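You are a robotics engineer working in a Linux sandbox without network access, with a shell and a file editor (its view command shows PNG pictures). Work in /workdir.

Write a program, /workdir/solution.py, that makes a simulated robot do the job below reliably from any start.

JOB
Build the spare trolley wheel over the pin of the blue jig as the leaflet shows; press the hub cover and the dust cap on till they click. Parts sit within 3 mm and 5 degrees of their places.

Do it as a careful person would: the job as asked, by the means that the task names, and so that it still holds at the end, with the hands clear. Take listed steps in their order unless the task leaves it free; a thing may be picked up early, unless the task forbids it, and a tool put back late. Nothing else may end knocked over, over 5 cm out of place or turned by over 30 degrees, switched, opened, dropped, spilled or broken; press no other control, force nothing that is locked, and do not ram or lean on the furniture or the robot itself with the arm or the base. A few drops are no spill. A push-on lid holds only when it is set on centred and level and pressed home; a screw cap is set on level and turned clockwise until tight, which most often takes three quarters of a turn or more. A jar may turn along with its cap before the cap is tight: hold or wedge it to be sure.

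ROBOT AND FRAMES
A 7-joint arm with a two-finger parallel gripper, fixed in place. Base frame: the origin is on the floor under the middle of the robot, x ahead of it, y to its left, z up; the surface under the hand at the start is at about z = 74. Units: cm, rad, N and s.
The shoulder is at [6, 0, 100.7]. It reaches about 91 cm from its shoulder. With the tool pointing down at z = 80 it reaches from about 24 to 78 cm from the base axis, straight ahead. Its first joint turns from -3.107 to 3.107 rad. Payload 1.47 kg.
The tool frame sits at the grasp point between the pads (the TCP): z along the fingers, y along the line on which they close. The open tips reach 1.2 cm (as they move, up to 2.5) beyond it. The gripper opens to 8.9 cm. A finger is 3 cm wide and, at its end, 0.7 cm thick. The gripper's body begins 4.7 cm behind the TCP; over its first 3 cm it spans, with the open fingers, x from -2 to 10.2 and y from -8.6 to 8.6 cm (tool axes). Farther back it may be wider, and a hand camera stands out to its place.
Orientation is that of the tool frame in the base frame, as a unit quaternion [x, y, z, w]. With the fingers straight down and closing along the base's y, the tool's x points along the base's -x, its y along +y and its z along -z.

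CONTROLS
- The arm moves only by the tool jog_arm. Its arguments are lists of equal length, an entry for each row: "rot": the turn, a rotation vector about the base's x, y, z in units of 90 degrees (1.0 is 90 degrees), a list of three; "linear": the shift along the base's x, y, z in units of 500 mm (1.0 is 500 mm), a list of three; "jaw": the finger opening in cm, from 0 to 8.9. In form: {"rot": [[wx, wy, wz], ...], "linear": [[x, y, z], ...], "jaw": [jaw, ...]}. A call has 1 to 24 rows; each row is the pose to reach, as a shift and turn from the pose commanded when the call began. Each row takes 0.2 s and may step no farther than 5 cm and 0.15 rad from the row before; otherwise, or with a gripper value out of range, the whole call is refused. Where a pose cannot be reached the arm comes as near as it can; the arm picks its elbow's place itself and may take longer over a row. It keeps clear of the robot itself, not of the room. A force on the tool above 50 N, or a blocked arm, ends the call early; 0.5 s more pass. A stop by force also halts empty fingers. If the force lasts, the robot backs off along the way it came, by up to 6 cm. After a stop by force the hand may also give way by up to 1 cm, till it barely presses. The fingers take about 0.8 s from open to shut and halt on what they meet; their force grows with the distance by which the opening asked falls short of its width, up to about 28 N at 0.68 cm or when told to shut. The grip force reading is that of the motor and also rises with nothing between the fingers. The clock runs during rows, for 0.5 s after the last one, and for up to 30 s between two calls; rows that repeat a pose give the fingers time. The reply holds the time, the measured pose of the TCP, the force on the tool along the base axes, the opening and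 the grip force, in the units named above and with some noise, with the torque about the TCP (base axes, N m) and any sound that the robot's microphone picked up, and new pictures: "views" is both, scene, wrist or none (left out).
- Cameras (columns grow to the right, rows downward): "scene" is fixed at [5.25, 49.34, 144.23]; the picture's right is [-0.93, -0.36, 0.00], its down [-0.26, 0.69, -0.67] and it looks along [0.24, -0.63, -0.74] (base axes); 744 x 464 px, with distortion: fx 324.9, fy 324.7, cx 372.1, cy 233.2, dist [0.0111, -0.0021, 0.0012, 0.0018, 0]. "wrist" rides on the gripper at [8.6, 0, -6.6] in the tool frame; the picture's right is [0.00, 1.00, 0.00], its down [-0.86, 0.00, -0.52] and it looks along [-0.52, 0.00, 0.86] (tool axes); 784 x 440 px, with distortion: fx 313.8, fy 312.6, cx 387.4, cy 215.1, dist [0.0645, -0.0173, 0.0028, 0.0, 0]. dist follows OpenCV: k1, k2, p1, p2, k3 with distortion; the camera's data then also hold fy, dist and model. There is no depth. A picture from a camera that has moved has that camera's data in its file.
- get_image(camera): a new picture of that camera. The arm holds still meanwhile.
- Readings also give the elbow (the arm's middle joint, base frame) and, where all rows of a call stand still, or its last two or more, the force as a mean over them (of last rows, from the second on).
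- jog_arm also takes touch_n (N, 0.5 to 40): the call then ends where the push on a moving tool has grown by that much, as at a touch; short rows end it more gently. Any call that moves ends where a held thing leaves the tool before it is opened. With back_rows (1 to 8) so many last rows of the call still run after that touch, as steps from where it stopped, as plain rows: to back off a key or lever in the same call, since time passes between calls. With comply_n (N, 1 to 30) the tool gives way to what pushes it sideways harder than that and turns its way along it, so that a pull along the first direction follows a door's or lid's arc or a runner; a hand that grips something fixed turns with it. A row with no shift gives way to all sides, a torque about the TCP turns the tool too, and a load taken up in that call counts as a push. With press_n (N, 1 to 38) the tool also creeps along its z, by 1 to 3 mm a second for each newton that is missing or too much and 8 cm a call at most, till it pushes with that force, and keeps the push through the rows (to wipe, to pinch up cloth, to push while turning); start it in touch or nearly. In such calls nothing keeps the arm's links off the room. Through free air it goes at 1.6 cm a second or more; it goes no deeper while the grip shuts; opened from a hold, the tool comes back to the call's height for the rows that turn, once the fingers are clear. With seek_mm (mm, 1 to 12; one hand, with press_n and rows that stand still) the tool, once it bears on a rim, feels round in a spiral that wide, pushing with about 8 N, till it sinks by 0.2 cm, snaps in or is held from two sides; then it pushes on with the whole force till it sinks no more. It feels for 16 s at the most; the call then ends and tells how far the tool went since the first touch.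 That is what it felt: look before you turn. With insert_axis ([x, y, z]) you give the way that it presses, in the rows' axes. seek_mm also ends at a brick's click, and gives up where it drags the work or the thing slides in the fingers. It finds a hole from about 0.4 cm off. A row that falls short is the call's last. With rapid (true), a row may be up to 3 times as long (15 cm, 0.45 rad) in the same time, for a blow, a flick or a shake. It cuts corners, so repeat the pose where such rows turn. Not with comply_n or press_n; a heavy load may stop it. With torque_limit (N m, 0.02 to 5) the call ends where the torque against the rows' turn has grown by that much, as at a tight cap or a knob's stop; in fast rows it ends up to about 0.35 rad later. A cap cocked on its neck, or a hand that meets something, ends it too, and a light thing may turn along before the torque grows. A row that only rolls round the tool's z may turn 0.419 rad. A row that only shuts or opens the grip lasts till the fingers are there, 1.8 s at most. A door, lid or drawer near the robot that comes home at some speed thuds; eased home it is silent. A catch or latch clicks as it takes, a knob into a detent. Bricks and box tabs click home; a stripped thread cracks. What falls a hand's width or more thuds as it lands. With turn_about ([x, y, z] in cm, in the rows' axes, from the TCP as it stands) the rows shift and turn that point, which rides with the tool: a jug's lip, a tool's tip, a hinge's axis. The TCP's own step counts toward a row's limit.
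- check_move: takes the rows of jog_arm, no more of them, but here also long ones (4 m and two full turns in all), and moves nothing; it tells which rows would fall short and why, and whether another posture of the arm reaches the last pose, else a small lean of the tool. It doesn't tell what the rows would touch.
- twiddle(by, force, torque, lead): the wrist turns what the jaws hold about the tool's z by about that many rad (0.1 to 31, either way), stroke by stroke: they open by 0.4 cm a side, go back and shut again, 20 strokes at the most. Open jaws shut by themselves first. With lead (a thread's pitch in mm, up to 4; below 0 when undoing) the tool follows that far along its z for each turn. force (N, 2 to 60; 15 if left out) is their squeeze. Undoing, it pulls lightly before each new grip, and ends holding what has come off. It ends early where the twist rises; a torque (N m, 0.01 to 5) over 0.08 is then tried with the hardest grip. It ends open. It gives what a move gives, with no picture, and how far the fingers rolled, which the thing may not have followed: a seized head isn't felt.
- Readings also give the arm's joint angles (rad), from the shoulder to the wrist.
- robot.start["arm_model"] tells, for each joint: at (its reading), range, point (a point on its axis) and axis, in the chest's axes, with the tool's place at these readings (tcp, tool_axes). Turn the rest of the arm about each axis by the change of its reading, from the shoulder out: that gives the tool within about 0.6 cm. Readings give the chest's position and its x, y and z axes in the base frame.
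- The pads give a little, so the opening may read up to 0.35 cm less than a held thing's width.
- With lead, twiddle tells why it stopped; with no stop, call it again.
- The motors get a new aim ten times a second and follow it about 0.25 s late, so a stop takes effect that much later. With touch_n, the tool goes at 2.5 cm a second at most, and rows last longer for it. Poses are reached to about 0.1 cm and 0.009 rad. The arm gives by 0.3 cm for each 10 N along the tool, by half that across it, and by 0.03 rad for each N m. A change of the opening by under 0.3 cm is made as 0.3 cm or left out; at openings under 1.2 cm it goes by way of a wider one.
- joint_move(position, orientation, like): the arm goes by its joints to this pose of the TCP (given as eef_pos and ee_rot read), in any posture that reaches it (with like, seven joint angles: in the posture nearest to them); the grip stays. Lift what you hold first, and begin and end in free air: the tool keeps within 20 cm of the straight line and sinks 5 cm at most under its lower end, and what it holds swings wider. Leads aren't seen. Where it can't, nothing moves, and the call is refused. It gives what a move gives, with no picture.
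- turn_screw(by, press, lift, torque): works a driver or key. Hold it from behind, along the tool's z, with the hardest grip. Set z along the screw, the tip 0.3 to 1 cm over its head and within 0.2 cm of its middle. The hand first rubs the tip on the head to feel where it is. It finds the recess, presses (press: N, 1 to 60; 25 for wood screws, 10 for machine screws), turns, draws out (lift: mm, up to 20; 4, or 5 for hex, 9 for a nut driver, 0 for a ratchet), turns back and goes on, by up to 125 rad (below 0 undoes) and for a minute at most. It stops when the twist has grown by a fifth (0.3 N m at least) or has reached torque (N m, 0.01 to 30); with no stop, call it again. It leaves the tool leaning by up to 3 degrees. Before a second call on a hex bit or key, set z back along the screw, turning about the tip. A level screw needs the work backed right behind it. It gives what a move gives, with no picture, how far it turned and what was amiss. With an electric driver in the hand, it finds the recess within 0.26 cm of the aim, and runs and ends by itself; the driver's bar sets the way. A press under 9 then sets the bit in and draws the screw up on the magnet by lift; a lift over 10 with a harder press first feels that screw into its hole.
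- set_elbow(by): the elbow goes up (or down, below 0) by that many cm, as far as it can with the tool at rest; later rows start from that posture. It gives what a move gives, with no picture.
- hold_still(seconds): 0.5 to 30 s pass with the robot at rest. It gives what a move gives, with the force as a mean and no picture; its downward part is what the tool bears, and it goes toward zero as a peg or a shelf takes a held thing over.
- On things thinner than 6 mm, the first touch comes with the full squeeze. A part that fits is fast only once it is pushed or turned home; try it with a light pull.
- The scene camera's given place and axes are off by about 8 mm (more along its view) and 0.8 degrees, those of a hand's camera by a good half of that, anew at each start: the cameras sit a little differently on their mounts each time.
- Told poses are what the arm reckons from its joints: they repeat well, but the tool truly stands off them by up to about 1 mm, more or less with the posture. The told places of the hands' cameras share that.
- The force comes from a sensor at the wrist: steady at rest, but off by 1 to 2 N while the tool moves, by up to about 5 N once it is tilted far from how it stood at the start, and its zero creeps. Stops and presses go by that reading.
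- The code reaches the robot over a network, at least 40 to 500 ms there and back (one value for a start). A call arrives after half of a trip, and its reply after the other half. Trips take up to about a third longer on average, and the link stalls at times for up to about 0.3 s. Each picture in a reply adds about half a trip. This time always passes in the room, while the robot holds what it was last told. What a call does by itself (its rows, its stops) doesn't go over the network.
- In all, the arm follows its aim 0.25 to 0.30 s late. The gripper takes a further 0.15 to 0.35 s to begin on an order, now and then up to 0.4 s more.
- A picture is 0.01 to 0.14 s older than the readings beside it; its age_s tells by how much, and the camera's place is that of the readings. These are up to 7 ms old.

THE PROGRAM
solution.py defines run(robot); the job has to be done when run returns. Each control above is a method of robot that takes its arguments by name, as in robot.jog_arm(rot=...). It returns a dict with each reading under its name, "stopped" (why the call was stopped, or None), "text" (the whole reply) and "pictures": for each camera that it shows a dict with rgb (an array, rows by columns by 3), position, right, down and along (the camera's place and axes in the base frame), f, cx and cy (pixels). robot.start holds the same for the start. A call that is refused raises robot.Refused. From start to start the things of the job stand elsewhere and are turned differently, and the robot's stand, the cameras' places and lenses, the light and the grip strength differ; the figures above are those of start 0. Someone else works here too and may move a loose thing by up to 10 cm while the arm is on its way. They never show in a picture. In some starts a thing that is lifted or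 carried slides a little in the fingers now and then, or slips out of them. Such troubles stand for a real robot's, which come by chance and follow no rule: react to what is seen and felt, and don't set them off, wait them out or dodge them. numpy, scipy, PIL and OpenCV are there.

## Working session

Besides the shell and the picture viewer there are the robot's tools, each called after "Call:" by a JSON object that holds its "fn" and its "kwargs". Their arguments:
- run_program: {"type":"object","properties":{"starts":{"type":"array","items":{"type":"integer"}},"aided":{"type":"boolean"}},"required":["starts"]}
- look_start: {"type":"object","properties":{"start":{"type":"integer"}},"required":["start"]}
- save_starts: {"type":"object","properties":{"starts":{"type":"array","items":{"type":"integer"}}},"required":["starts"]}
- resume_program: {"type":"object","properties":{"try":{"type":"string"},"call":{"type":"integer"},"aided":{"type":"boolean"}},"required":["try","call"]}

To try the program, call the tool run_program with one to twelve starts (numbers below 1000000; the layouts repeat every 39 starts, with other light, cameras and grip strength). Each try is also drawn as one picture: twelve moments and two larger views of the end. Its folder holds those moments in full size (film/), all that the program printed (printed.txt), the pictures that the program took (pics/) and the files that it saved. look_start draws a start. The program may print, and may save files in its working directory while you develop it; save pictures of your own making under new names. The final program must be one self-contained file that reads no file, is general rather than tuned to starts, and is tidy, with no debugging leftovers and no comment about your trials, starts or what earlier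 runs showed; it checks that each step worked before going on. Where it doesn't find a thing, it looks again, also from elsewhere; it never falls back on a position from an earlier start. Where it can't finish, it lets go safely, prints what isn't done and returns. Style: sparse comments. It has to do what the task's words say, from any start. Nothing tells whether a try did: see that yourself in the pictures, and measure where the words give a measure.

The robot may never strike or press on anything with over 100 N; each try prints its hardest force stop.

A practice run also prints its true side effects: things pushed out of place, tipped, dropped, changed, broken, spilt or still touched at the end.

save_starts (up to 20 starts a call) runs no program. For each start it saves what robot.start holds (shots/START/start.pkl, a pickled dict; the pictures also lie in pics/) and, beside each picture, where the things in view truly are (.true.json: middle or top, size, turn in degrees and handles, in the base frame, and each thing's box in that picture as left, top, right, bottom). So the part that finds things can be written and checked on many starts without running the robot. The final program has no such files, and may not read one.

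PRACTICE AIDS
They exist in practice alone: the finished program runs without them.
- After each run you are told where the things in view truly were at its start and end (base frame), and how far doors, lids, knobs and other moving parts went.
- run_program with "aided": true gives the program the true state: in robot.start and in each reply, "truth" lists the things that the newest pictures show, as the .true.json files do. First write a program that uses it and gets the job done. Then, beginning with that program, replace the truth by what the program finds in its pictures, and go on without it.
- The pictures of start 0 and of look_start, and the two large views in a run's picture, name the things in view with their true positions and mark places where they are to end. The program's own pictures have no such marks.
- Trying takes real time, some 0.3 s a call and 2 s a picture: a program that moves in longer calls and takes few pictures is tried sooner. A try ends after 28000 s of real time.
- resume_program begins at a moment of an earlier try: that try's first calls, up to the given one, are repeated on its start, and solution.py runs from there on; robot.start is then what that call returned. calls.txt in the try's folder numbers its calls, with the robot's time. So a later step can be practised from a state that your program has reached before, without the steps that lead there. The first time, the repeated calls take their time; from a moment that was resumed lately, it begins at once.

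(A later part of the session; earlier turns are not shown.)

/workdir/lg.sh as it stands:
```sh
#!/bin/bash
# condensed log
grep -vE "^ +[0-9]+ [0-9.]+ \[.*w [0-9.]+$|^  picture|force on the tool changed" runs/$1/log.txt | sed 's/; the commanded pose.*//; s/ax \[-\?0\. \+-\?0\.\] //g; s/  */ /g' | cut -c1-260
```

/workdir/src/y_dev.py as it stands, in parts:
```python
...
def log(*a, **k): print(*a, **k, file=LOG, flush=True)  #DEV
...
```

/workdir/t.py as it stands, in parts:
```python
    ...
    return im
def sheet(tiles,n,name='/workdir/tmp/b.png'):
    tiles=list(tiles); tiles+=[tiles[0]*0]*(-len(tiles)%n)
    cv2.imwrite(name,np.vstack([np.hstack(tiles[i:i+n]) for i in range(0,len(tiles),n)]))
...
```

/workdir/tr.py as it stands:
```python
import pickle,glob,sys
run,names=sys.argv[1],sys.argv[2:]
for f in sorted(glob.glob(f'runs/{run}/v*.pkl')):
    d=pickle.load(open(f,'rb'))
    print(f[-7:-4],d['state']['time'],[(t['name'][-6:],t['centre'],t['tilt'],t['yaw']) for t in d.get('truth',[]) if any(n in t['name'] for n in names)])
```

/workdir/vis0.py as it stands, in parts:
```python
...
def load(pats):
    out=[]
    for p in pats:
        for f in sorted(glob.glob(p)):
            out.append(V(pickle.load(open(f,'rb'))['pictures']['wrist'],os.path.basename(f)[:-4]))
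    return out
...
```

```bash
cd /workdir && python sm.py 017; ls runs/017_start59 | head -100 | tr '\n' ' '; ls runs/017_start59/film; ./lg.sh 017_start59 | head -150
```

```text
runs/017_start41 cal [ 0.28 -0.16 -0.4 0.64 -0.35 -0.05]  
  sleeve 0: L0.30 slid[-.1 -.1 . ] tip1 m0.55 err[-.07 -.02 .03]/0 l0.04 insp-0.01m0.59 
  bearing 0: L0.45 slid[-. -. -.] tip1 m0.61 err[-.08 .01 -.04]/0 l4.93 insp4.92m0.51 pressT0.03/1.5 insp0.04m0.48 
  spacer 0: L0.00 slid[-.1 -. -. ] tip1 m0.44 err[-.09 .  -.07]/0 l4.92 w0.94 insp0.79m0.46 
  dish 0: L0.05 slid[-. -.  .1] tip0 m0.61 err[-.13 .  .02]/0 l0.01 insp-0.06m0.56 
  tyre 0: L0.00 slid[-.1 .1 . ] tip0 m0.54 err[-.01 -.04 .02]/0 l0.76 insp0.66m0.55 
  cover 0: L0.00 slid[-. -. .] tip1 m0.46 err[-.08 -.03 .01]/0 l2.21 insp1.93m0.33 snap pressT1.96/22.71 insp2.1m0.36 
  bearing 0: L0.15 slid[-. -. .] tip1 m0.67 err[-.04 -.05 -.03]/0 l4.45 insp4.51m0.50 pressT3.62/22.61 insp3.87m0.55 
  cap 0: L0.00 slid[-.1 -. -.1] tip0 m0.47 err[-.05 -.02 -.03]/0 l3.81 insp3.96m0.85 snap pressT3.59/23.02 insp3.84m0.85
   
runs/017_start45 cal [-0.16 -0.03 -1.49 -0.47 0.12 -0.24]  
  sleeve 0: L0.05 slid[-.2 -. -.2] tip0 m0.71 err[-.12 -.04 -.22]/0 l4.95 w0.03 insp0.01m0.72 
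  bearing 0: L0.10 slid[-. -. -.] tip0 m0.85 err[ .06 -.08 -.08]/0 l4.85 insp4.86m0.74 pressT0.0/0.22 insp-0.01m0.69 
  spacer 0: L0.35 slid[-. . -.] tip0 m0.66 err[ .  .01 -.07]/1 l1.0 insp0.94m0.53 
  dish 0: L0.20 slid[-. . .] tip0 m0.70 err[ .08 .01 -.02]/0 l0.13 insp-0.04m0.73 
  tyre 0: L0.00 slid[ .  .1 -. ] tip0 m0.61 err[0.05 .02 .03]/0 l0.76 insp0.7m0.62 
  cover 0: L0.00 slid[-. -. -.] tip0 m0.59 err[0.09 .03 .01]/0 l2.19 insp2.07m0.58 snap pressT2.0/26.49 insp2.08m0.61 
  bearing 0: L0.00 slid[-.1 -.  .1] tip0 m0.78 err[-.02 -.08 -.02]/0 l4.91 insp4.91m0.73 pressT3.64/17.59 insp3.62m0.73 
  cap 0: L0.00 slid[-.1 -.  .1] tip1 m0.63 err[ .09 -.02 . ]/0 l3.82 insp3.83m0.84 snap pressT3.65/14.06 insp3.73m0.86
   
runs/017_start58 cal [ 0.14 0.11 -0.09 0.05 -0.04 -0.2 ]  
  sleeve 0: L0.15 slid[-. -. -.] tip1 m0.65 err[-.12 -.03 .03]/0 l-0.01 insp-0.04m0.71 
  bearing 0: L0.15 slid[ . -. -.] tip0 m0.76 err[-.09 -.04 -.06]/0 l-0.01 insp-0.01m0.60 
  spacer 0: L0.05 slid[ . -. -.1] tip1 m0.71 err[-.1 -.05 -.01]/0 l1.02 insp0.93m0.62 
  dish 0: L0.30 slid[0.1 . . ] tip0 m0.69 err[-.07 .  .01]/0 l0.09 insp0.06m0.69 
  tyre 0: L0.00 LEFT@z86.89 
  tyre 1: L0.00 slid[-.1 .1 -. ] tip0 m0.56 err[ .  -.05 .08]/0 l0.79 insp0.75m0.61 
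  cover 0: L0.00 slid[ . -. -.] tip0 m0.54 err[-.02 -.04 .01]/0 l2.19 insp2.16m0.50 snap pressT1.5/23.39 insp2.16m0.53 
  bearing 0: L0.70 slid[0.1 . . ] tip0 m0.68 err[-.07 -.02 .02]/0 l4.92 insp4.99m0.68 pressT3.66/15.38 insp3.78m0.61 
  cap 0: L0.00 slid[ .1 -. -. ] tip1 m0.62 err[ .01 -.04 .07]/0 l4.44 insp3.94m0.85 snap pressT3.65/17.82 insp3.79m0.81
   
runs/017_start59 REACH REACH REACH REACH REACH cal [-0.06 -0.13 -0.46 0.06 -0.22 -0.57]  REACH 
  sleeve 0: L0.35 slid[0. . .1] tip0 m0.72 err[0.07 .04 .06]/0 l0.06 insp-0.04m0.73 
  bearing 0: L0.00 slid[-. . -.] tip0 m0.82 err[0.03 .06 .07]/0 l4.95 insp4.93m0.76 pressT0.06/29.78 insp-0.1m0.70 
  spacer 0: L0.00 slid[-.  . -.1] tip0 m0.71 err[-.05 .09 -.06]/0 l5.02 w0.93 insp0.9m0.42 
  dish 0: L0.10 slid[ . . -.] tip0 m0.72 err[0.02 .04 .1 ]/0 l0.64 insp0.36m0.44 pressF0.46/35.92 insp0.11m0.40 
  tyre 0: L0.00 slid[-.5 .3 . ] tip18 m0.16 err[ .17 -.52 .99]/19 l8.64 slid[-1.1 .8 -1.3] tip33 m0.11 err[ .9 -.66 -1.76]/47 LEFT@z87.51 l0.66 
  tyre 1:
   Not done: the tyre was not found
calls.txt film film.png log.txt pics printed.txt solution.py state023.pkl state046.pkl state097.pkl state135.pkl state184.pkl state210.pkl v000.pkl v001.pkl v002.pkl v003.pkl v004.pkl v005.pkl v006.pkl v007.pkl v008.pkl v009.pkl v010.pkl v011.pkl v012.pkl v013.pkl v014.pkl v015.pkl v016.pkl v017.pkl v018.pkl v019.pkl v020.pkl v021.pkl v022.pkl v023.pkl v024.pkl v025.pkl v026.pkl v027.pkl v028.pkl v029.pkl v030.pkl v031.pkl v032.pkl v033.pkl v034.pkl v035.pkl v036.pkl v037.pkl v038.pkl v039.pkl v040.pkl 00_0s.png
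01_28s.png
02_48s.png
03_71s.png
04_93s.png
05_119s.png
06_142s.png
07_180s.png
08_224s.png
09_281s.png
10_331s.png
11_404s.png
 1 3.7 [ 38.91 -10.52 104.95] F [-0.1 -0.5 -0.1] w 8.88 out of reach, approached as far as the arm can: row 15 (row 15: the arm would meet the robot's body; short by 2.0 cm and 0.07 rad)
jig jig [ 57.58 -35.1 74. ] m 0.58
 3 5.4 [ 38.9 -10.52 105.03] F [-0.1 -0.3 0. ] w 8.88 out of reach, approached as far as the arm can: row 1 (row 1: the arm would meet the robot's body; short by 1.4 cm and 0.122 rad)
 5 6.9 [ 38.9 -10.52 105.02] F [ 0. -0.2 0. ] w 8.88 out of reach, approached as far as the arm can: row 1 (row 1: the arm would meet the robot's body; short by 1.7 cm and 0.122 rad)
 7 8.5 [ 38.9 -10.52 105.02] F [-0.1 -0.2 -0.1] w 8.88 out of reach, approached as far as the arm can: row 1 (row 1: the arm would meet the robot's body; short by 1.7 cm and 0.122 rad)
 17 28.1 [ 60.65 -36.85 85.04] F [-0.1 -0.1 -0.1] w 8.88 out of reach, approached as far as the arm can: row 11 (row 11: joint 1 at its end (1 is at the shoulder); short by 0.5 cm and 0.14 rad)
cal [-0.06 -0.13 -0.46 0.06 -0.22 -0.57] jig [ 57.62 -34.99 74. ] m 1.00
 19 30.5 [ 60.7 -36.79 85.98] F [-0.4 -0.2 0.1] w 8.88 out of reach, approached as far as the arm can: row 1 (row 1: joint 1 at its end (1 is at the shoulder); short by 1.0 cm and 0.0 rad)
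loose cap [ 45. -62.] 0.90; dish [ 72. -20.] 0.80; spacer [ 58. -42.] 0.80; bearing [ 52. -46.] 0.78; bearing [ 38. -48.] 0.74; tyre [ 51. -27.] 0.66; cover [ 34. -36.] 0.62; sleeve [ 63. -52.] 0.48;
STEP sleeve 0
close [0.34, 0.11, 0.09] sleeve [ 62.66 -51.65 75.2 ] ax [ 0. -0.] m 0.47
hover sleeve [ 62.65 -51.64 75.2 ] m 0.68 lean 0.35 ('TRUE', ([62.6, -51.7, 77.7], 0, -171.0))
sight sleeve [ 56.23 -34.09 82.95] ax [0.3 0.4] m 0.68 | sleeve [ 56.25 -34.07 83.02] ax [0.3 0.1] m 0.72 [ 56.27 -34.06 85.56] ('TRUE', ([56.2, -34.1, 85.5], 0, -162.0))
 mates jig [0.09 0.02] 0.66;
lowered to 0.06
inspect sleeve [ 57.65 -34.99 75.16] ax [-0.4 0.6] m 0.73 level -0.04 ('TRUE', ([57.6, -35.1, 77.7], 0, -163.0))
STEP bearing 0
close [0.63, 0.28, 0.19] bearing [ 52.26 -45.62 74. ] ax [ 0. -0.] m 0.63 bearing [ 57.74 -40.56 74. ] ax [ 0. -0.] m 0.15
hover bearing [ 52.23 -45.57 74.02] ax [ 0. -0.] m 0.75 lean 0.00 ('TRUE', ([52.2, -45.6, 74.5], 0, 162.0))
sight bearing [ 55.45 -33.47 83.08] ax [0.3 0.1] m 0.75 | bearing [ 55.42 -33.44 83.07] ax [0.1 0.1] m 0.82 [ 55.43 -33.44 83.57] ('TRUE', ([55.4, -33.5, 83.5], 0, 173.0))
 mates jig [0.08 0.03] 0.55; sleeve [0.05 0.01] 0.81;
lowered to 4.95
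inspect bearing [ 57.65 -34.98 80.13] ax [0.2 0.1] m 0.76 level 4.93 ('TRUE', ([57.6, -35.0, 80.6], 0, 172.0))
pressed True 0.06 [-3.87 1.85 29.78]
inspect bearing [ 57.63 -34.98 75.1 ] ax [ 0.8 -0.3] m 0.70 level -0.1 ('TRUE', ([57.7, -35.1, 75.7], 0, 180.0))
STEP spacer 0
close [0.7, 0.23, 0.14] spacer [ 57.65 -41.66 73.99] m 0.56 spacer [ 40.14 -48.61 74. ] m 0.22
hover spacer [ 57.59 -41.61 73.99] m 0.60 lean 0.00 ('TRUE', ([57.6, -41.7, 75.3], 0, -142.0))
sight spacer [ 55.99 -33.84 83.03] ax [0.3 0. ] m 0.60 | spacer [ 55.95 -33.82 82.95] ax [0. 0.4] m 0.71 [ 55.95 -33.81 84.24] ('TRUE', ([56.0, -33.9, 84.3], 0, -103.0))
 mates jig [-0.01 0.03] 0.44; sleeve [0.02 0.08] 0.69; bearing [ 0.1 -0.01] 0.70;
lowered to 5.02
worked to 0.93
inspect spacer [ 57.74 -34.96 76.1 ] ax [-3. 1.1] m 0.42 level 0.9 ('TRUE', ([57.7, -35.0, 77.5], 0, -90.0))
STEP dish 0
close [0.58, 0.08, 0.08] dish [ 71.89 -19.85 74.01] m 0.74
hover dish [ 71.86 -19.88 74.03] m 0.73 lean 0.10 ('TRUE', ([71.8, -19.9, 75.5], 0, -84.0))
sight dish [ 53.4 -32.15 83. ] ax [ 0.2 -0.1] m 0.73 | dish [ 53.42 -32.15 82.99] ax [-0.1 -0.3] m 0.72 [ 53.42 -32.16 84.5 ] ('TRUE', ([53.4, -32.2, 84.4], 0, -101.0))
 mates jig [0.07 0.01] 0.68; sleeve [ 0.08 -0.05] 0.49; bearing [0.07 0. ] 0.61; spacer [ 0.15 -0.01] 0.58;
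lowered to 0.64
inspect dish [ 57.6 -34.95 75.56] ax [ 2. -2.7] m 0.44 level 0.36 ('TRUE', ([57.6, -35.1, 77.2], 6, -101.0))
 169 295.9 [ 58.07 -34.94 81.34] F [-1.5 0.5 3. ] w 2.2 stopped in row 6: the held thing left the tool
pressed False 0.46 [-1.35 2.07 35.92]
inspect dish [ 57.52 -34.9 75.31] ax [ 4. -2.6] m 0.40 level 0.11 ('TRUE', ([57.6, -35.0, 77.1], 8, -98.0))
STEP tyre 0
close [0.53, 0.16, 0.09] tyre [ 50.99 -27.25 74.06] m 0.63
hover tyre [ 50.99 -27.26 74.09] m 0.59 lean 0.00 ('TRUE', ([50.9, -27.3, 75.2], 0, -17.0))
sight tyre [ 53.45 -31.52 82.92] ax [ 0.7 -0.5] m 0.59 | tyre [ 52.95 -31.19 82.93] ax [ 14.9 -10.9] m 0.16 [ 53.27 -31.42 84.09] ('TRUE', ([53.1, -30.9, 83.1], 19, -22.0))
 mates jig [ 0.05 -0.01] 0.73; sleeve [ 0.03 -0. ] 0.64; bearing [0. 0.] 0.00; spacer [0.05 0.02] 0.63; dish [0.02 0.06] 0.64;
lowered to 8.64
sight tyre [ 53.47 -32.23 82.92] ax [ 0.1 -0. ] m 0.16 | tyre [ 52.33 -31.46 81.63] ax [ 26.8 -18.7] m 0.11 [ 52.9 -31.86 82.64] ('TRUE', ([52.0, -31.2, 84.4], 47, -27.0))
 mates jig [0.06 0.05] 0.90; sleeve [-0.04 0.07] 0.44; bearing [0. 0.] 0.00; spacer [0.06 0.03] 0.62; dish [0.02 0.07] 0.60;
 202 354.4 [ 58.92 -29.29 87.51] F [0. 0.8 0.3] w 0.0 stopped in row 6: the held thing left the tool
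lowered to 0.66
STEP tyre 1
close [0.32, 0.13, 0.12] tyre [ 51.41 -30.21 74.07] m 0.14
loose cap [ 45. -62.] 0.90; bearing [ 38. -48.] 0.74; cover [ 34. -36.] 0.62; tyre [ 51. -31.] 0.41;
close [0.3, 0.12, 0.08] tyre [ 51.48 -30.02 74.01] ax [ 0. -0.] m 0.14
loose cap [ 45. -62.] 0.90; bearing [ 38. -48.] 0.74; cover [ 34. -36.] 0.62; tyre [ 52. -30.] 0.58;
close [0.24, 0.1, 0.1] tyre [ 51.29 -29.88 74.01] m 0.14
```

View /workdir/start0/pics/000_scene.png

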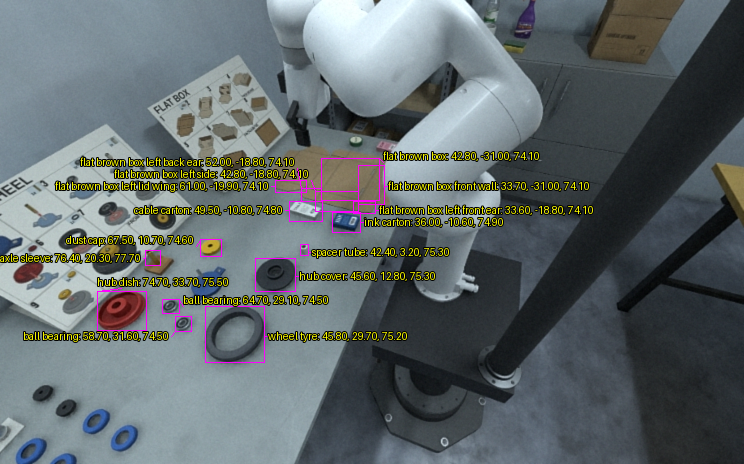

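View /workdir/runs/017_start59/film.png

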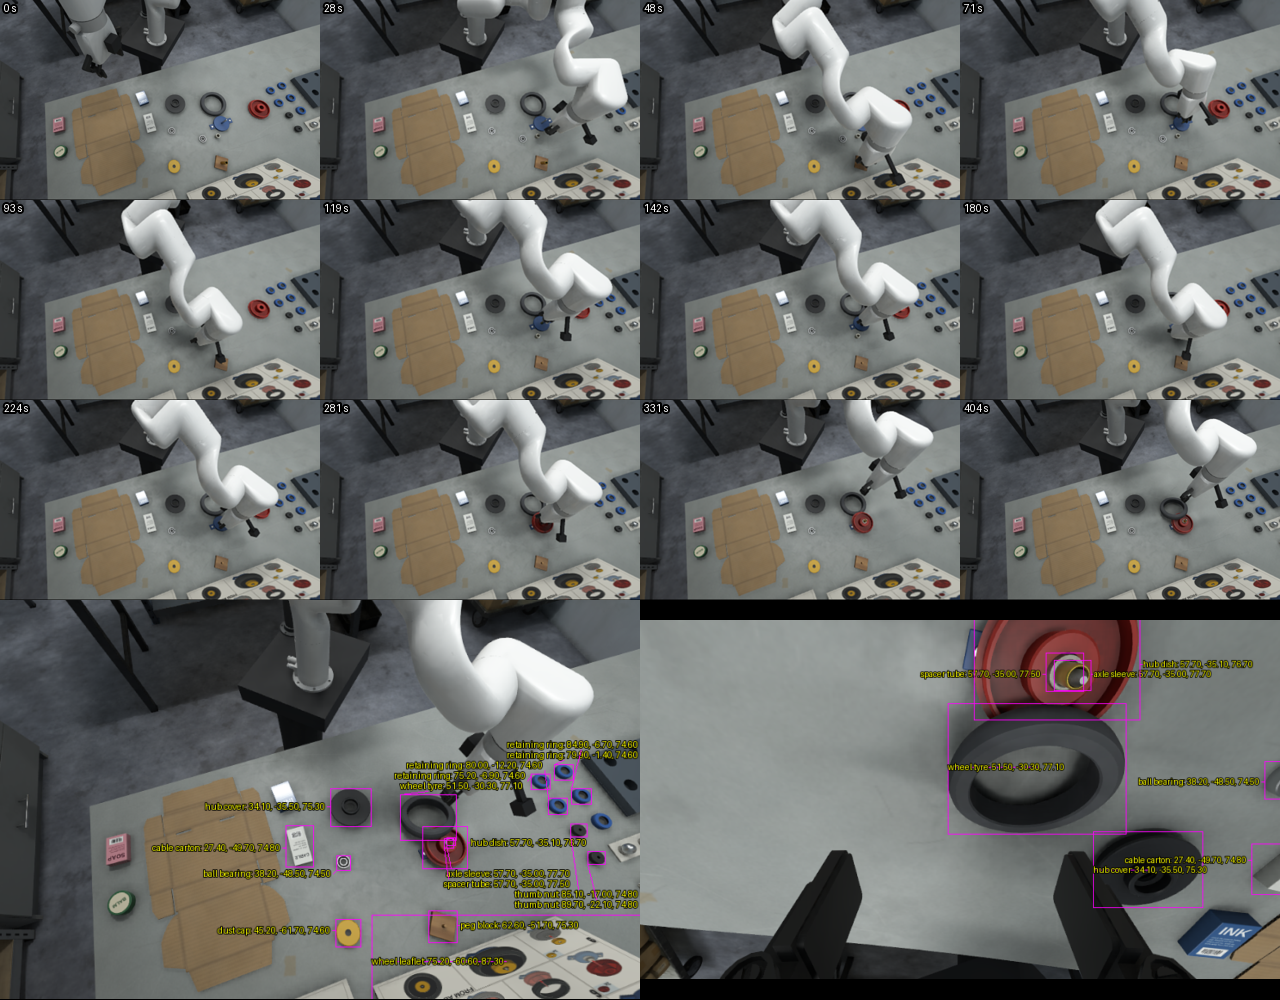

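```bash
cd /workdir && head -30 runs/017_start59/calls.txt | cut -c1-300; python - <<'E'
import pickle,glob
for i in list(range(0,12)):
    d=pickle.load(open(f'runs/017_start59/v{i:03d}.pkl','rb')); s=d['state']; print(i,s['eef_pos'],s.get('joint angles'),s.get('elbow'))
print(d['state']['text'])
d=pickle.load(open('shots/0/start.pkl','rb')) if glob.glob('shots/0/start.pkl') else None
print(d['arm_model'] if d else glob.glob('shots/*')[:5])
E
```

```text
1 3.7 s jog_arm
2 4.0 s get_image
3 5.4 s jog_arm
4 5.7 s get_image
5 6.9 s jog_arm
6 7.3 s get_image
7 8.5 s jog_arm
8 8.8 s get_image
9 14.7 s jog_arm
10 14.9 s get_image
11 18.3 s jog_arm
12 18.6 s get_image
13 21.0 s jog_arm
14 21.3 s get_image
15 24.5 s jog_arm
16 24.8 s get_image
17 28.1 s jog_arm
18 28.4 s get_image
19 30.5 s jog_arm
20 30.8 s get_image
21 32.5 s jog_arm
22 35.2 s jog_arm
23 35.5 s get_image
24 41.8 s jog_arm
25 42.1 s get_image
26 45.1 s jog_arm
27 46.4 s jog_arm
28 46.7 s get_image
29 47.9 s jog_arm
30 50.8 s jog_arm
0 [38.91, -10.52, 104.95] [-2.651, -1.653, 0.621, 2.138, 1.283, 2.71, 3.058] [33.51, 11.19, 102.6]
1 [38.9, -10.52, 105.03] [-2.651, -1.649, 0.621, 2.135, 1.281, 2.709, 3.06] [33.49, 11.2, 102.7]
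2 [38.9, -10.52, 105.02] [-2.651, -1.649, 0.621, 2.135, 1.281, 2.709, 3.06] [33.49, 11.2, 102.7]
3 [38.9, -10.52, 105.02] [-2.651, -1.649, 0.621, 2.135, 1.281, 2.709, 3.06] [33.49, 11.2, 102.7]
4 [57.63, -35.11, 85.03] [-2.991, -1.676, 1.201, 1.393, 1.744, 1.915, 0.705] [35.68, -0.5, 99.51]
5 [50.29, -42.12, 84.93] [-3.061, -1.492, 1.421, 1.466, 1.51, 1.731, -0.799] [35.48, -2.81, 103.81]
6 [61.53, -25.66, 85.03] [-2.735, -1.51, 1.4, 1.464, 1.527, 1.745, -0.468] [34.9, 6.81, 103.38]
7 [57.65, -35.0, 84.97] [-2.939, -1.475, 1.44, 1.395, 1.499, 1.719, -1.906] [35.59, 0.79, 104.21]
8 [60.65, -36.85, 85.04] [-3.061, -1.363, 1.607, 1.183, 1.365, 1.613, -0.646] [35.02, -2.92, 106.62]
9 [60.7, -36.79, 85.98] [-3.065, -1.349, 1.6, 1.171, 1.356, 1.625, -0.642] [34.9, -2.99, 106.98]
10 [43.77, -42.59, 104.99] [-2.698, -1.147, 1.197, 1.93, 1.382, 1.377, -0.775] [31.49, 6.69, 114.5]
11 [61.85, -51.01, 90.75] [-1.14, 0.969, 0.747, 1.068, -0.731, 0.974, 0.311] [20.2, -22.4, 114.09]
time: 41.8
eef_pos: [61.85, -51.01, 90.75]
ee_rot: [0.918, -0.356, 0.163, 0.066]
wrist_force: [-0.2, -0.2, 0.5]
wrist_torque: [0.05, 0.01, 0.01]
width: 8.88
grip_force: 0.1
joint angles: [-1.14, 0.969, 0.747, 1.068, -0.731, 0.974, 0.311]
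elbow: [20.2, -22.4, 114.09]
joints allow a turn about the tool's z of: [3.142, -3.491]
chest position: [-0.01, -0.0, 100.69]
chest axes: [[1.0, 0.0, 0.0], [0.0, 1.0, 0.0], [0.0, 0.0, 1.0]]
{'at': [-1.52804, -0.81751, 0.88663, 2.15025, 0.60127, 1.58074, 2.31797], 'range': [[-3.05433, 3.05433], [-2.02458, 2.05949], [-3.05433, 3.05433], [-0.05236, 3.15905], [-3.05433, 3.05433], [-1.65806, 3.10669], [-3.05433, 3.05433]], 'point': [[6.0, 0.0, 0.0], [6.0, 0.0, 0.0], [5.09, 21.35, 20.04], [9.25, 19.26, 22.46], [35.71, -2.8, 29.24], [35.71, -2.8, 29.24], [40.9, -8.38, 19.55]], 'axis': [[0.0, 0.0, 1.0], [0.9991, 0.0427, 0.0], [-0.0311, 0.7288, 0.684], [0.6088, 0.5566, -0.5653], [0.6804, -0.7328, 0.0113], [0.7328, 0.6804, 0.0004], [0.0012, -0.0008, -1.0]], 'slides': [False, False, False, False, False, False, False], 'tcp': [40.92, -8.39, 4.57], 'tool_axes': [[-1.0, -0.0012, -0.0012], [-0.0012, 1.0, -0.0008], [0.0012, -0.0008, -1.0]]}
```

```bash
cd /workdir && python - <<'E'
import pickle,glob,numpy as np
from scipy.spatial.transform import Rotation as R
for f in sorted(glob.glob('shots/*/start.pkl'),key=lambda f:int(f.split('/')[1])):
    d=pickle.load(open(f,'rb')); print(f.split('/')[1],d['eef_pos'],R.from_quat(d['ee_rot']).as_matrix()[:,0].round(2),d['joint angles'])
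E
grep -n "" runs/017_start59/log.txt | sed -n 175,260p | cut -c1-200
```

```text
0 [40.91, -8.37, 105.26] [-1. -0. -0.] [-1.529, -0.817, 0.887, 2.15, 0.6, 1.581, 2.318]
1 [37.75, 11.83, 111.56] [-1.  0. -0.] [1.03, -0.534, -0.476, 2.044, -0.236, 1.581, -2.532]
2 [44.63, -20.26, 110.08] [-1. -0. -0.] [-0.806, -0.145, 0.293, 1.808, 0.042, 1.471, 2.621]
3 [37.09, 18.19, 109.75] [-1.  0.  0.] [0.986, -0.424, -0.354, 2.049, -0.143, 1.494, -2.468]
4 [18.53, 35.57, 108.69] [-1.  0.  0.] [1.239, -0.34, -0.005, 2.04, -0.002, 1.443, -1.908]
5 [34.9, -30.44, 111.4] [-1.  0. -0.] [-0.482, -0.197, -0.29, 1.822, -0.054, 1.51, 2.379]
6 [38.75, 28.38, 108.81] [-1.  0.  0.] [0.716, -0.152, -0.002, 1.859, 0.0, 1.435, -2.428]
7 [37.56, -11.13, 106.94] [-1.  0.  0.] [-1.463, -0.778, 0.752, 2.175, 0.503, 1.59, 2.278]
8 [37.99, 9.61, 109.07] [-1. -0. -0.] [1.185, -0.648, -0.618, 2.129, -0.358, 1.564, -2.471]
9 [39.72, 35.68, 103.74] [-1. -0. -0.] [0.805, 0.04, 0.01, 1.792, 0.0, 1.311, -2.328]
10 [38.8, 5.07, 109.52] [-1.  0.  0.] [1.351, -0.806, -0.749, 2.094, -0.518, 1.686, -2.424]
11 [37.95, 9.52, 111.49] [-1. -0. -0.] [1.168, -0.618, -0.592, 2.049, -0.33, 1.621, -2.494]
12 [44.99, 28.81, 101.12] [-1.  0.  0.] [0.559, 0.024, 0.077, 1.885, -0.002, 1.232, -2.505]
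13 [42.3, -18.8, 101.82] [-1.  0.  0.] [-0.768, -0.241, 0.262, 2.136, 0.066, 1.237, 2.608]
14 [37.99, 19.93, 110.28] [-1.  0. -0.] [1.073, -0.374, -0.41, 1.988, -0.147, 1.497, -2.442]
15 [45.5, 19.77, 106.62] [-1. -0.  0.] [0.77, -0.133, -0.283, 1.895, -0.038, 1.375, -2.648]
16 [39.96, -9.12, 103.72] [-1.  0.  0.] [-0.602, -0.454, 0.278, 2.257, 0.124, 1.325, 2.759]
17 [43.48, -7.13, 102.16] [-1.  0.  0.] [1.262, -0.895, -1.021, 2.154, -0.728, 1.569, -2.67]
18 [44.44, 12.99, 103.13] [-1.  0. -0.] [1.372, -0.424, -0.881, 2.101, -0.333, 1.332, -2.525]
19 [24.68, 27.14, 104.39] [-1.   -0.01 -0.  ] [0.969, -0.513, 0.002, 2.299, -0.002, 1.354, -2.178]
20 [47.52, -14.42, 108.14] [-1.  0.  0.] [-0.958, -0.161, 0.569, 1.857, 0.087, 1.421, 2.735]
21 [37.86, -14.02, 111.41] [-1. -0. -0.] [-1.655, -0.745, 0.784, 1.995, 0.504, 1.709, 2.192]
22 [38.42, 7.65, 107.7] [-1.  0.  0.] [1.166, -0.677, -0.651, 2.169, -0.389, 1.545, -2.499]
23 [43.37, -11.01, 110.62] [-1.  0.  0.] [-0.614, -0.304, 0.269, 1.941, 0.08, 1.496, 2.779]
24 [43.15, -16.52, 104.02] [-1. -0.  0.] [-0.77, -0.257, 0.311, 2.084, 0.08, 1.306, 2.653]
25 [38.94, -5.73, 108.32] [-1.  0. -0.] [-1.693, -1.073, 0.819, 2.093, 0.735, 1.857, 2.171]
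26 [44.78, -29.06, 104.49] [-1. -0. -0.] [-0.602, 0.017, -0.042, 1.798, 0.002, 1.326, 2.496]
27 [39.0, 36.48, 105.82] [-1.  0.  0.] [0.822, 0.042, 0.014, 1.73, -0.002, 1.37, -2.306]
28 [43.43, -25.48, 104.37] [-1. -0. -0.] [-0.641, -0.089, 0.042, 1.92, 0.003, 1.311, 2.538]
29 [18.56, 34.43, 110.09] [-1. -0.  0.] [1.237, -0.37, -0.014, 2.025, -0.005, 1.489, -1.918]
30 [41.47, -13.11, 103.69] [-1. -0. -0.] [-1.684, -0.771, 0.963, 2.14, 0.611, 1.518, 2.222]
31 [39.17, -0.29, 108.5] [-1.  0.  0.] [1.422, -1.002, -0.81, 2.105, -0.677, 1.799, -2.412]
32 [32.82, 13.88, 110.28] [-1.  0.  0.] [1.127, -0.668, -0.428, 2.169, -0.258, 1.597, -2.361]
33 [45.47, -11.41, 103.07] [-1.  0.  0.] [-0.503, -0.234, 0.199, 2.098, 0.047, 1.272, 2.819]
34 [43.47, -11.82, 100.92] [-1.  0.  0.] [-0.55, -0.29, 0.218, 2.21, 0.066, 1.216, 2.779]
35 [40.96, 7.63, 106.18] [-1.  0. -0.] [1.403, -0.731, -0.836, 2.136, -0.518, 1.552, -2.416]
36 [37.77, 26.69, 108.07] [-1.  0. -0.] [0.757, -0.216, -0.052, 1.943, -0.012, 1.414, -2.433]
37 [24.2, 27.89, 103.22] [-1. -0. -0.] [0.997, -0.497, -0.003, 2.321, -0.002, 1.318, -2.149]
38 [18.25, 32.02, 108.27] [-1. -0.  0.] [1.223, -0.457, -0.014, 2.145, -0.007, 1.454, -1.93]
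175:    144 243.6 [ 71.55 -19.82  79.76] F [-0.2  0.2 -0.7] w 3.96
176:    145 245.0 [ 71.55 -19.77  86.61] F [-0.5  0.  -1. ] w 3.96
177:    146 247.5 [ 53.24 -31.96  86.7 ] F [-0.4  0.1  0.1] w 3.96
178:  picture 26
179:sight dish [ 53.4  -32.15  83.  ] ax [ 0.2 -0.1] m 0.73 | dish [ 53.42 -32.15  82.99] ax [-0.1 -0.3] m 0.72 [ 53.42 -32.16  84.5 ] ('TRUE', ([53.4, -32.2, 84.4], 0, -101.0))
180:   mates jig [0.07 0.01] 0.68; sleeve [ 0.08 -0.05] 0.49; bearing [0.07 0.  ] 0.61; spacer [ 0.15 -0.01] 0.58;
181:    148 249.7 [ 57.47 -34.72  86.68] F [-0.3  0.3 -0.6] w 3.96
182:    149 252.3 [ 57.43 -34.85  84.36] F [-0.2  0.  -0.3] w 3.96
183:    150 253.4 [ 57.44 -34.82  84.32] F [-0.2  0.2 -0.6] w 3.96
184:    151 254.4 [ 57.57 -34.89  84.26] F [-0.1  0.  -0.5] w 3.96
185:    152 255.5 [ 57.45 -34.85  84.38] F [-0.2  0.  -0.5] w 3.96
186:    153 261.2 [ 57.5  -34.79  81.42] F [-0.2 -0.1 -0.6] w 3.96
187:    154 265.7 [ 57.52 -34.88  79.58] F [-0.2  0.   1.1] w 3.96 stopped in row 19: the force on the tool changed by as much as was asked; the commanded pose now lies on the row's line, as far along
188:lowered to 0.64
189:    155 267.2 [ 57.51 -34.88  79.57] F [-0.29  0.21  0.32] w 5.2
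190:    156 269.0 [ 57.55 -34.83  86.03] F [-0.2  0.2  0.2] w 5.2
191:    157 270.6 [ 57.59 -34.95  87.03] F [-0.2  0.1  0.2] w 8.88
192:  picture 27
193:inspect dish [ 57.6  -34.95  75.56] ax [ 2.  -2.7] m 0.44 level 0.36 ('TRUE', ([57.6, -35.1, 77.2], 6, -101.0))
194:    159 273.2 [ 57.62 -34.97  87.  ] F [-0.3  0.1  0.2] w 2.44
195:    160 276.1 [ 57.6  -35.    82.17] F [-0.4  0.4  0.2] w 2.44
196:    161 277.4 [ 57.6  -34.98  82.17] F [-0.16  0.33  0.16] w 2.44
197:    162 279.2 [ 57.62 -34.95  81.38] F [-0.2  0.6  0.5] w 2.44 stopped in row 5: the force on the tool changed by as much as was asked; the commanded pose now lies on the row's line, as far along 
198:    163 280.8 [ 57.65 -34.98  81.33] F [-1.45  1.02  4.33] w 2.44
199:    164 283.1 [ 57.69 -34.95  81.29] F [-1.52  1.45  8.86] w 2.48
200:    165 286.1 [ 57.72 -34.99  81.28] F [-2.24  1.62 13.71] w 2.44
201:    166 289.1 [ 57.76 -35.02  81.27] F [-0.88  0.7  16.15] w 2.52
202:    167 291.4 [ 57.86 -34.96  81.27] F [-1.24  1.9  21.36] w 2.28
203:    168 293.6 [ 57.99 -34.94  81.26] F [-0.25  2.3  26.26] w 2.32
204:    169 295.9 [ 58.07 -34.94  81.34] F [-1.5  0.5  3. ] w 2.2 stopped in row 6: the held thing left the tool; the commanded pose is now the measured one
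205:    170 297.6 [ 57.9  -34.96  81.29] F [2.94 0.57 5.42] w 2.52
206:    171 300.4 [ 57.94 -34.94  81.28] F [ 1.93  0.94 10.08] w 2.44
207:    172 302.6 [ 58.11 -34.83  81.23] F [ 3.15  1.75 13.69] w 2.48
208:    173 305.4 [ 58.2  -34.79  81.28] F [ 3.8   2.76 18.57] w 2.2
209:    174 307.7 [ 58.21 -34.65  81.28] F [ 1.78  4.56 24.16] w 2.12
210:    175 309.9 [ 58.22 -34.55  81.29] F [ 0.2   6.13 29.6 ] w 2.16
211:    176 312.2 [ 58.21 -34.47  81.28] F [-0.56  7.2  32.86] w 2.16
212:    177 314.4 [ 58.22 -34.51  81.26] F [ 0.1   5.37 33.65] w 2.16
213:    178 316.8 [ 58.26 -34.59  81.25] F [ 3.24  3.63 32.02] w 2.16
214:    179 319.0 [ 58.26 -34.71  81.28] F [ 1.93  2.68 35.33] w 2.16
215:    180 321.8 [ 58.23 -34.84  81.2 ] F [ 4.15  1.03 31.84] w 2.64
216:    181 324.1 [ 58.15 -34.93  81.15] F [-1.35  2.07 35.92] w 2.68
217:pressed False 0.46 [-1.35  2.07 35.92]
218:    182 326.0 [ 57.24 -34.68  85.87] F [0.  0.6 0. ] w 2.4
219:    183 327.8 [ 57.67 -34.97  86.91] F [-0.1  0.5  0.3] w 8.88
220:  picture 28
221:inspect dish [ 57.52 -34.9   75.31] ax [ 4.  -2.6] m 0.40 level 0.11 ('TRUE', ([57.6, -35.0, 77.1], 8, -98.0))
222:STEP tyre 0
223:    185 330.6 [ 53.8  -22.69  87.67] F [-0.1  0.5  0.3] w 8.88
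224:  picture 29
225:close [0.53, 0.16, 0.09] tyre [ 50.99 -27.25  74.06] ax [0. 0.] m 0.63
226:    187 333.1 [ 53.84 -22.67  86.86] F [0.  0.5 0.2] w 3.35
227:    188 334.5 [ 53.86 -22.56  80.46] F [0.2 0.4 0.3] w 3.4
228:  picture 30
229:hover tyre [ 50.99 -27.26  74.09] ax [-0.  0.] m 0.59 lean 0.00 ('TRUE', ([50.9, -27.3, 75.2], 0, -17.0))
230:    190 336.1 [ 53.82 -22.57  80.43] F [-0.3  0.4  0.2] w 3.35
231:    191 338.4 [ 53.86 -22.58  77.78] F [-0.2  0.6  0.3] w 3.35
232:    192 339.8 [ 53.83 -22.65  77.8 ] F [-0.87 -0.32  0.56] w 1.93
233:    193 341.3 [ 53.74 -22.56  79.71] F [-1.1  1.2 -5.6] w 1.93
234:    194 342.9 [ 53.89 -22.67  86.61] F [ 0.   0.2 -1.4] w 2.08
235:    195 344.2 [ 56.56 -27.06  86.61] F [-6.  10.8  3.4] w 2.08
236:  picture 31
237:sight tyre [ 53.45 -31.52  82.92] ax [ 0.7 -0.5] m 0.59 | tyre [ 52.95 -31.19  82.93] ax [ 14.9 -10.9] m 0.16 [ 53.27 -31.42  84.09] ('TRUE', ([53.1, -30.9, 83.1], 19, -22.0))
238:   mates jig [ 0.05 -0.01] 0.73; sleeve [ 0.03 -0.  ] 0.64; bearing [0. 0.] 0.00; spacer [0.05 0.02] 0.63; dish [0.02 0.06] 0.64;
239:    197 346.7 [ 61.32 -28.15  87.62] F [ 3.4 22.7 13.3] w 1.96
240:    198 348.1 [ 61.45 -28.13  87.56] F [ 0.7  2.1 -0.3] w 1.96 stopped in row 3: the force on the tool changed by as much as was asked; the commanded pose now lies on the row's line, as far along 
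241:lowered to 8.64
242:    199 349.6 [ 61.24 -28.16  87.69] F [ 5.6 22.1 13.1] w 1.96
243:    200 350.9 [ 56.08 -27.42  86.55] F [-0.2  0.9 -1.4] w 1.59
244:  picture 32
245:sight tyre [ 53.47 -32.23  82.92] ax [ 0.1 -0. ] m 0.16 | tyre [ 52.33 -31.46  81.63] ax [ 26.8 -18.7] m 0.11 [ 52.9  -31.86  82.64] ('TRUE', ([52.0, -31.2, 84.4], 47, -27.0))
246:   mates jig [0.06 0.05] 0.90; sleeve [-0.04  0.07] 0.44; bearing [0. 0.] 0.00; spacer [0.06 0.03] 0.62; dish [0.02 0.07] 0.60;
247:    202 354.4 [ 58.92 -29.29  87.51] F [0.  0.8 0.3] w 0.0 stopped in row 6: the held thing left the tool; the commanded pose is now the measured one
248:    203 357.0 [ 58.9  -29.17  85.07] F [0.3 0.8 0.5] w 0.0
249:    204 358.1 [ 59.06 -29.19  85.06] F [0.3 0.7 0.3] w 0.0
250:    205 359.1 [ 58.89 -29.17  85.09] F [0.2 0.7 0.2] w 0.0
251:    206 360.2 [ 58.89 -29.16  85.08] F [0.  0.7 0.6] w 0.0
252:    207 365.8 [ 58.96 -29.2   82.26] F [0.4 0.7 0. ] w 0.0
253:    208 369.7 [ 58.96 -29.18  80.34] F [0.1 0.7 0.4] w 0.0
254:lowered to 0.66
255:    209 371.1 [ 58.98 -29.18  80.36] F [0.51 0.84 0.44] w 1.2
256:    210 372.8 [ 58.92 -29.17  86.  ] F [0.2 0.9 0.2] w 1.2
257:STEP tyre 1
258:    211 374.5 [ 58.93 -29.18  87.05] F [0.3 0.8 0. ] w 8.88
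259:    212 377.2 [ 53.82 -22.63  87.9 ] F [-0.5  0.2  0.3] w 8.88
260:  picture 33
```

```bash
cd /workdir && ls shots/0 shots/0/pics; python - <<'E'
import json,glob,numpy as np
t=json.load(open(glob.glob('shots/20/**/*scene*.true.json',recursive=True)[0])); print(t if isinstance(t,list) else t.keys())
E
```

```text
shots/0:
pics
start.pkl

shots/0/pics:
000_scene.json
000_scene.png
000_scene.true.json
000_wrist.json
000_wrist.png
000_wrist.true.json
dict_keys(['time_s', 'things'])
```

```bash
cd /workdir && python - <<'E'
import json,glob,numpy as np
RAD={'axle sleeve':.6,'ball bearing':1.6,'spacer tube':.9,'hub dish':4.95,'wheel tyre':6.26,'hub cover':4.94,'dust cap':2.53}
t=json.load(open('shots/20/pics/000_scene.true.json'))['things']; print([x['name'] for x in t]); print(t[0])
for s in range(39):
    T={}
    for c in ('scene','wrist'):
        for x in json.load(open(f'shots/{s}/pics/000_{c}.true.json'))['things']: T[(x['name'],tuple(x['centre']))]=x
    jig=[x for x in T.values() if 'jig' in x['name']]
    P=[x for x in T.values() if x['name'] in RAD]
    print(s,[x['centre'] for x in jig],len(P), [(x['name'][-5:],round(float(np.linalg.norm(np.subtract(x['centre'],jig[0]['centre'])[:2])),1)) for x in P] if jig else '')
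E
python tr.py 017_start59 tyre | head -40
```

```text
['axle sleeve', 'ball bearing', 'spacer tube', 'hub dish', 'wheel tyre', 'ball bearing', 'hub cover', 'dust cap', 'retaining ring']
{'name': 'axle sleeve', 'centre': [62.6, -51.7, 77.7], 'size': [1.2, 1.2, 5.1], 'yaw': -171.0, 'tilt': 0, 'foot_top_z': [75.2, 80.3], 'box': [562, 283, 579, 301]}
0 [] 8 
1 [] 8 
2 [] 8 
3 [] 8 
4 [] 8 
5 [] 8 
6 [] 8 
7 [] 8 
8 [] 8 
9 [] 8 
10 [] 8 
11 [] 8 
12 [] 8 
13 [] 8 
14 [] 8 
15 [] 8 
16 [] 8 
17 [] 8 
18 [] 8 
19 [] 8 
20 [] 8 
21 [] 8 
22 [] 8 
23 [] 8 
24 [] 8 
25 [] 8 
26 [] 8 
27 [] 8 
28 [] 8 
29 [] 8 
30 [] 8 
31 [] 8 
32 [] 8 
33 [] 8 
34 [] 8 
35 [] 8 
36 [] 8 
37 [] 8 
38 [] 8 
000 3.7 [('l tyre', [50.9, -27.3, 75.2], 0, -17.0)]
001 5.4 [('l tyre', [50.9, -27.3, 75.2], 0, -17.0)]
002 6.9 [('l tyre', [50.9, -27.3, 75.2], 0, -17.0)]
003 8.5 [('l tyre', [50.9, -27.3, 75.2], 0, -17.0)]
004 14.7 [('l tyre', [50.9, -27.3, 75.2], 0, -17.0)]
005 18.3 [('l tyre', [50.9, -27.3, 75.2], 0, -17.0)]
006 21.0 [('l tyre', [50.9, -27.3, 75.2], 0, -17.0)]
007 24.5 [('l tyre', [50.9, -27.3, 75.2], 0, -17.0)]
008 28.1 [('l tyre', [50.9, -27.3, 75.2], 0, -17.0)]
009 30.5 [('l tyre', [50.9, -27.3, 75.2], 0, -17.0)]
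010 35.2 [('l tyre', [50.9, -27.3, 75.2], 0, -17.0)]
011 41.8 [('l tyre', [50.9, -27.3, 75.2], 0, -17.0)]
012 46.4 [('l tyre', [50.9, -27.3, 75.2], 0, -17.0)]
013 57.6 [('l tyre', [50.9, -27.3, 75.2], 0, -17.0)]
014 80.8 [('l tyre', [50.9, -27.3, 75.2], 0, -17.0)]
015 84.4 [('l tyre', [50.9, -27.3, 75.2], 0, -17.0)]
016 89.2 [('l tyre', [50.9, -27.3, 75.2], 0, -17.0)]
017 100.3 [('l tyre', [50.9, -27.3, 75.2], 0, -17.0)]
018 114.8 [('l tyre', [50.9, -27.3, 75.2], 0, -17.0)]
019 167.5 [('l tyre', [50.9, -27.3, 75.2], 0, -17.0)]
020 170.2 [('l tyre', [50.9, -27.3, 75.2], 0, -17.0)]
021 173.9 [('l tyre', [50.9, -27.3, 75.2], 0, -17.0)]
022 184.8 [('l tyre', [50.9, -27.3, 75.2], 0, -17.0)]
023 227.3 [('l tyre', [50.9, -27.3, 75.2], 0, -17.0)]
024 231.0 [('l tyre', [50.9, -27.3, 75.2], 0, -17.0)]
025 234.7 [('l tyre', [50.9, -27.3, 75.2], 0, -17.0)]
026 247.5 [('l tyre', [50.9, -27.3, 75.2], 0, -17.0)]
027 270.6 [('l tyre', [50.9, -27.3, 75.2], 0, -17.0)]
028 327.8 [('l tyre', [50.9, -27.3, 75.2], 0, -17.0)]
029 330.6 [('l tyre', [50.9, -27.3, 75.2], 0, -17.0)]
030 334.5 [('l tyre', [50.9, -27.3, 75.2], 0, -17.0)]
031 344.2 [('l tyre', [53.1, -30.9, 83.1], 19, -22.0)]
032 350.9 [('l tyre', [52.0, -31.2, 84.4], 47, -27.0)]
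033 377.2 [('l tyre', [51.5, -30.3, 77.1], 20, -47.0)]
034 380.9 [('l tyre', [51.5, -30.3, 77.1], 20, -47.0)]
035 384.8 [('l tyre', [51.5, -30.3, 77.1], 20, -47.0)]
036 387.9 [('l tyre', [51.5, -30.3, 77.1], 20, -47.0)]
037 390.8 [('l tyre', [51.5, -30.3, 77.1], 20, -47.0)]
038 394.3 [('l tyre', [51.5, -30.3, 77.1], 20, -47.0)]
039 399.6 [('l tyre', [51.5, -30.3, 77.1], 20, -47.0)]
```

```bash
cd /workdir && ls -t | head -50; ls runs | tr '\n' ' '; cat shots/20/pics/000_scene.json | head -30
```

```text
runs
sm.py
__pycache__
solution.py
sol_v1.py
lg.sh
src
x3.py
x2.py
tr.py
e6.py
x1.py
build.sh
e4.py
e5.py
tmp
t.py
e3.py
e2.py
devlib.py
e1.py
pfit.py
prof.py
ev.py
cal0.npy
ba0.py
vis0.py
kin.py
shots
pics
start0
003_start0 004_start0 005_start0 006_start0 007_start0 008_start0 009_start0 010_start39 010_start41 010_start45 010_start46 010_start50 010_start58 010_start59 010_start62 010_start65 010_start67 010_start74 010_start76 011_start0 012_start0 013_start0 014_start0 015_start0 016_start0 017_start41 017_start45 017_start58 017_start59 {"position": [5.5, -49.54, 144.2], "right": [0.6727, -0.7399, 0.0], "down": [-0.5672, -0.5157, -0.6421], "along": [0.4751, 0.4319, -0.7666], "f": 375.6, "cx": 372.1, "cy": 233.2, "fy": 375.5, "dist": [0.0111, -0.0021, 0.0012, 0.0018, 0], "model": "radial", "age_s": 0.07}
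```

```bash
cd /workdir && cat > jigs.py <<'E'
import json,glob,numpy as np,cv2,pickle
from scipy.optimize import least_squares
from scipy.spatial.transform import Rotation as R
RAD={'axle sleeve':.6,'ball bearing':1.6,'spacer tube':.9,'hub dish':4.95,'wheel tyre':6.26,'hub cover':4.94,'dust cap':2.53}
out={}; tiles=[]
for s in range(39):
    c=json.load(open(f'shots/{s}/pics/000_scene.json')); T=json.load(open(f'shots/{s}/pics/000_scene.true.json'))['things']
    im=cv2.imread(f'shots/{s}/pics/000_scene.png')
    P=[x for x in T if x['name'] in RAD]
    A=np.array([c['right'],c['down'],c['along']]); X=np.array([x['centre'] for x in P]); B=np.array([x['box'] for x in P]); uv=(B[:,:2]+B[:,2:])/2
    K=np.array([[c['f'],0,c['cx']],[0,c['fy'],c['cy']],[0,0,1]])
    def proj(X,p): return cv2.projectPoints((X-c['position'])@A.T,p[:3],p[3:],K,np.array(c['dist'],float))[0].reshape(-1,2)
    p=least_squares(lambda p:np.r_[(proj(X,p)-uv).ravel(),p[:3]/.02,p[3:]/1],np.zeros(6)).x
    m=X.mean(0); g=np.arange(-25,25,.25); G=np.dstack(np.meshgrid(m[0]+g,m[1]+g,[75.2],indexing='ij'))
    px=proj(G.reshape(-1,3),p).reshape(200,200,2).astype(np.float32); top=cv2.remap(im,px,None,cv2.INTER_LINEAR)
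    f=np.log(top.astype(np.float32)+5); bl=f[...,0]-f[...,2]; bl-=np.median(bl); bl=np.clip(bl,0,.45)
    z=np.hypot(*np.mgrid[-20:21,-20:21])*.25; k=(z<3.5)/(z<3.5).sum()-((z>4)&(z<5))/((z>4)&(z<5)).sum()*.5
    sc=cv2.filter2D(bl,-1,k.astype(np.float32)); i=np.unravel_index(sc.argmax(),sc.shape); J=G[i]
    out[s]=dict(jig=J,parts=[(x['name'],x['centre']) for x in P],all=T)
    cv2.circle(top,(int(i[1]),int(i[0])),25,(0,255,0)); cv2.putText(top,str(s),(3,15),0,.5,(0,255,255)); tiles.append(top)
    print(s,J[:2].round(1),[(x['name'][-5:],round(float(np.linalg.norm((x['centre']-J)[:2])),1),round(float(np.linalg.norm((x['centre']-J)[:2])-RAD[x['name']]),1)) for x in P if np.linalg.norm((x['centre']-J)[:2])-RAD[x['name']]<7.5])
pickle.dump(out,open('layouts.pkl','wb'))
tiles.append(tiles[0]*0); cv2.imwrite('tmp/b.png',np.vstack([np.hstack(tiles[i:i+8]) for i in range(0,40,8)]))
E
python jigs.py
```

```text
0 [60.2 21.1] []
1 [59.9 20.6] [('t cap', 7.7, 5.1)]
2 [65.4  6.1] []
3 [60.2 16.2] [('cover', 10.6, 5.6)]
4 [55.6 26.2] []
5 [55.5  6.1] []
6 [60.4 15.9] []
7 [60.4 26.1] [('leeve', 6.7, 6.1), (' dish', 12.0, 7.1)]
8 [60.6 11.2] [('cover', 12.2, 7.3)]
9 [65.1 10.8] [(' tube', 8.0, 7.1)]
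10 [60.4 11. ] []
11 [70.3 16.2] [(' dish', 10.8, 5.8)]
12 [55.1 10.6] []
13 [55.2  5.7] [('t cap', 9.5, 7.0)]
14 [55.4 21.4] []
15 [55.3 25.8] []
16 [55.5 26.2] [(' tyre', 12.3, 6.0)]
17 [60.3  6.2] [('aring', 7.6, 6.0), ('t cap', 7.6, 5.1)]
18 [54.9 20.2] [('cover', 9.5, 4.5)]
19 [65.4 21.2] [(' tube', 5.2, 4.3), ('aring', 6.4, 4.8)]
20 [ 57.3 -35. ] [(' tube', 6.7, 5.8), (' tyre', 10.0, 3.8)]
21 [55.4 21. ] [('t cap', 9.3, 6.8)]
22 [60.4  6.1] [('aring', 8.9, 7.3)]
23 [65.1 21.2] [('aring', 8.8, 7.2)]
24 [65.4 16.2] [('aring', 8.1, 6.5)]
25 [55.5 11.1] [('aring', 6.3, 4.7)]Traceback (most recent call last):
  File "/workdir/jigs.py", line 10, in <module>
    A=np.array([c['right'],c['down'],c['along']]); X=np.array([x['centre'] for x in P]); B=np.array([x['box'] for x in P]); uv=(B[:,:2]+B[:,2:])/2
                                                                                                     ~^^^^^^^
KeyError: 'box'
```

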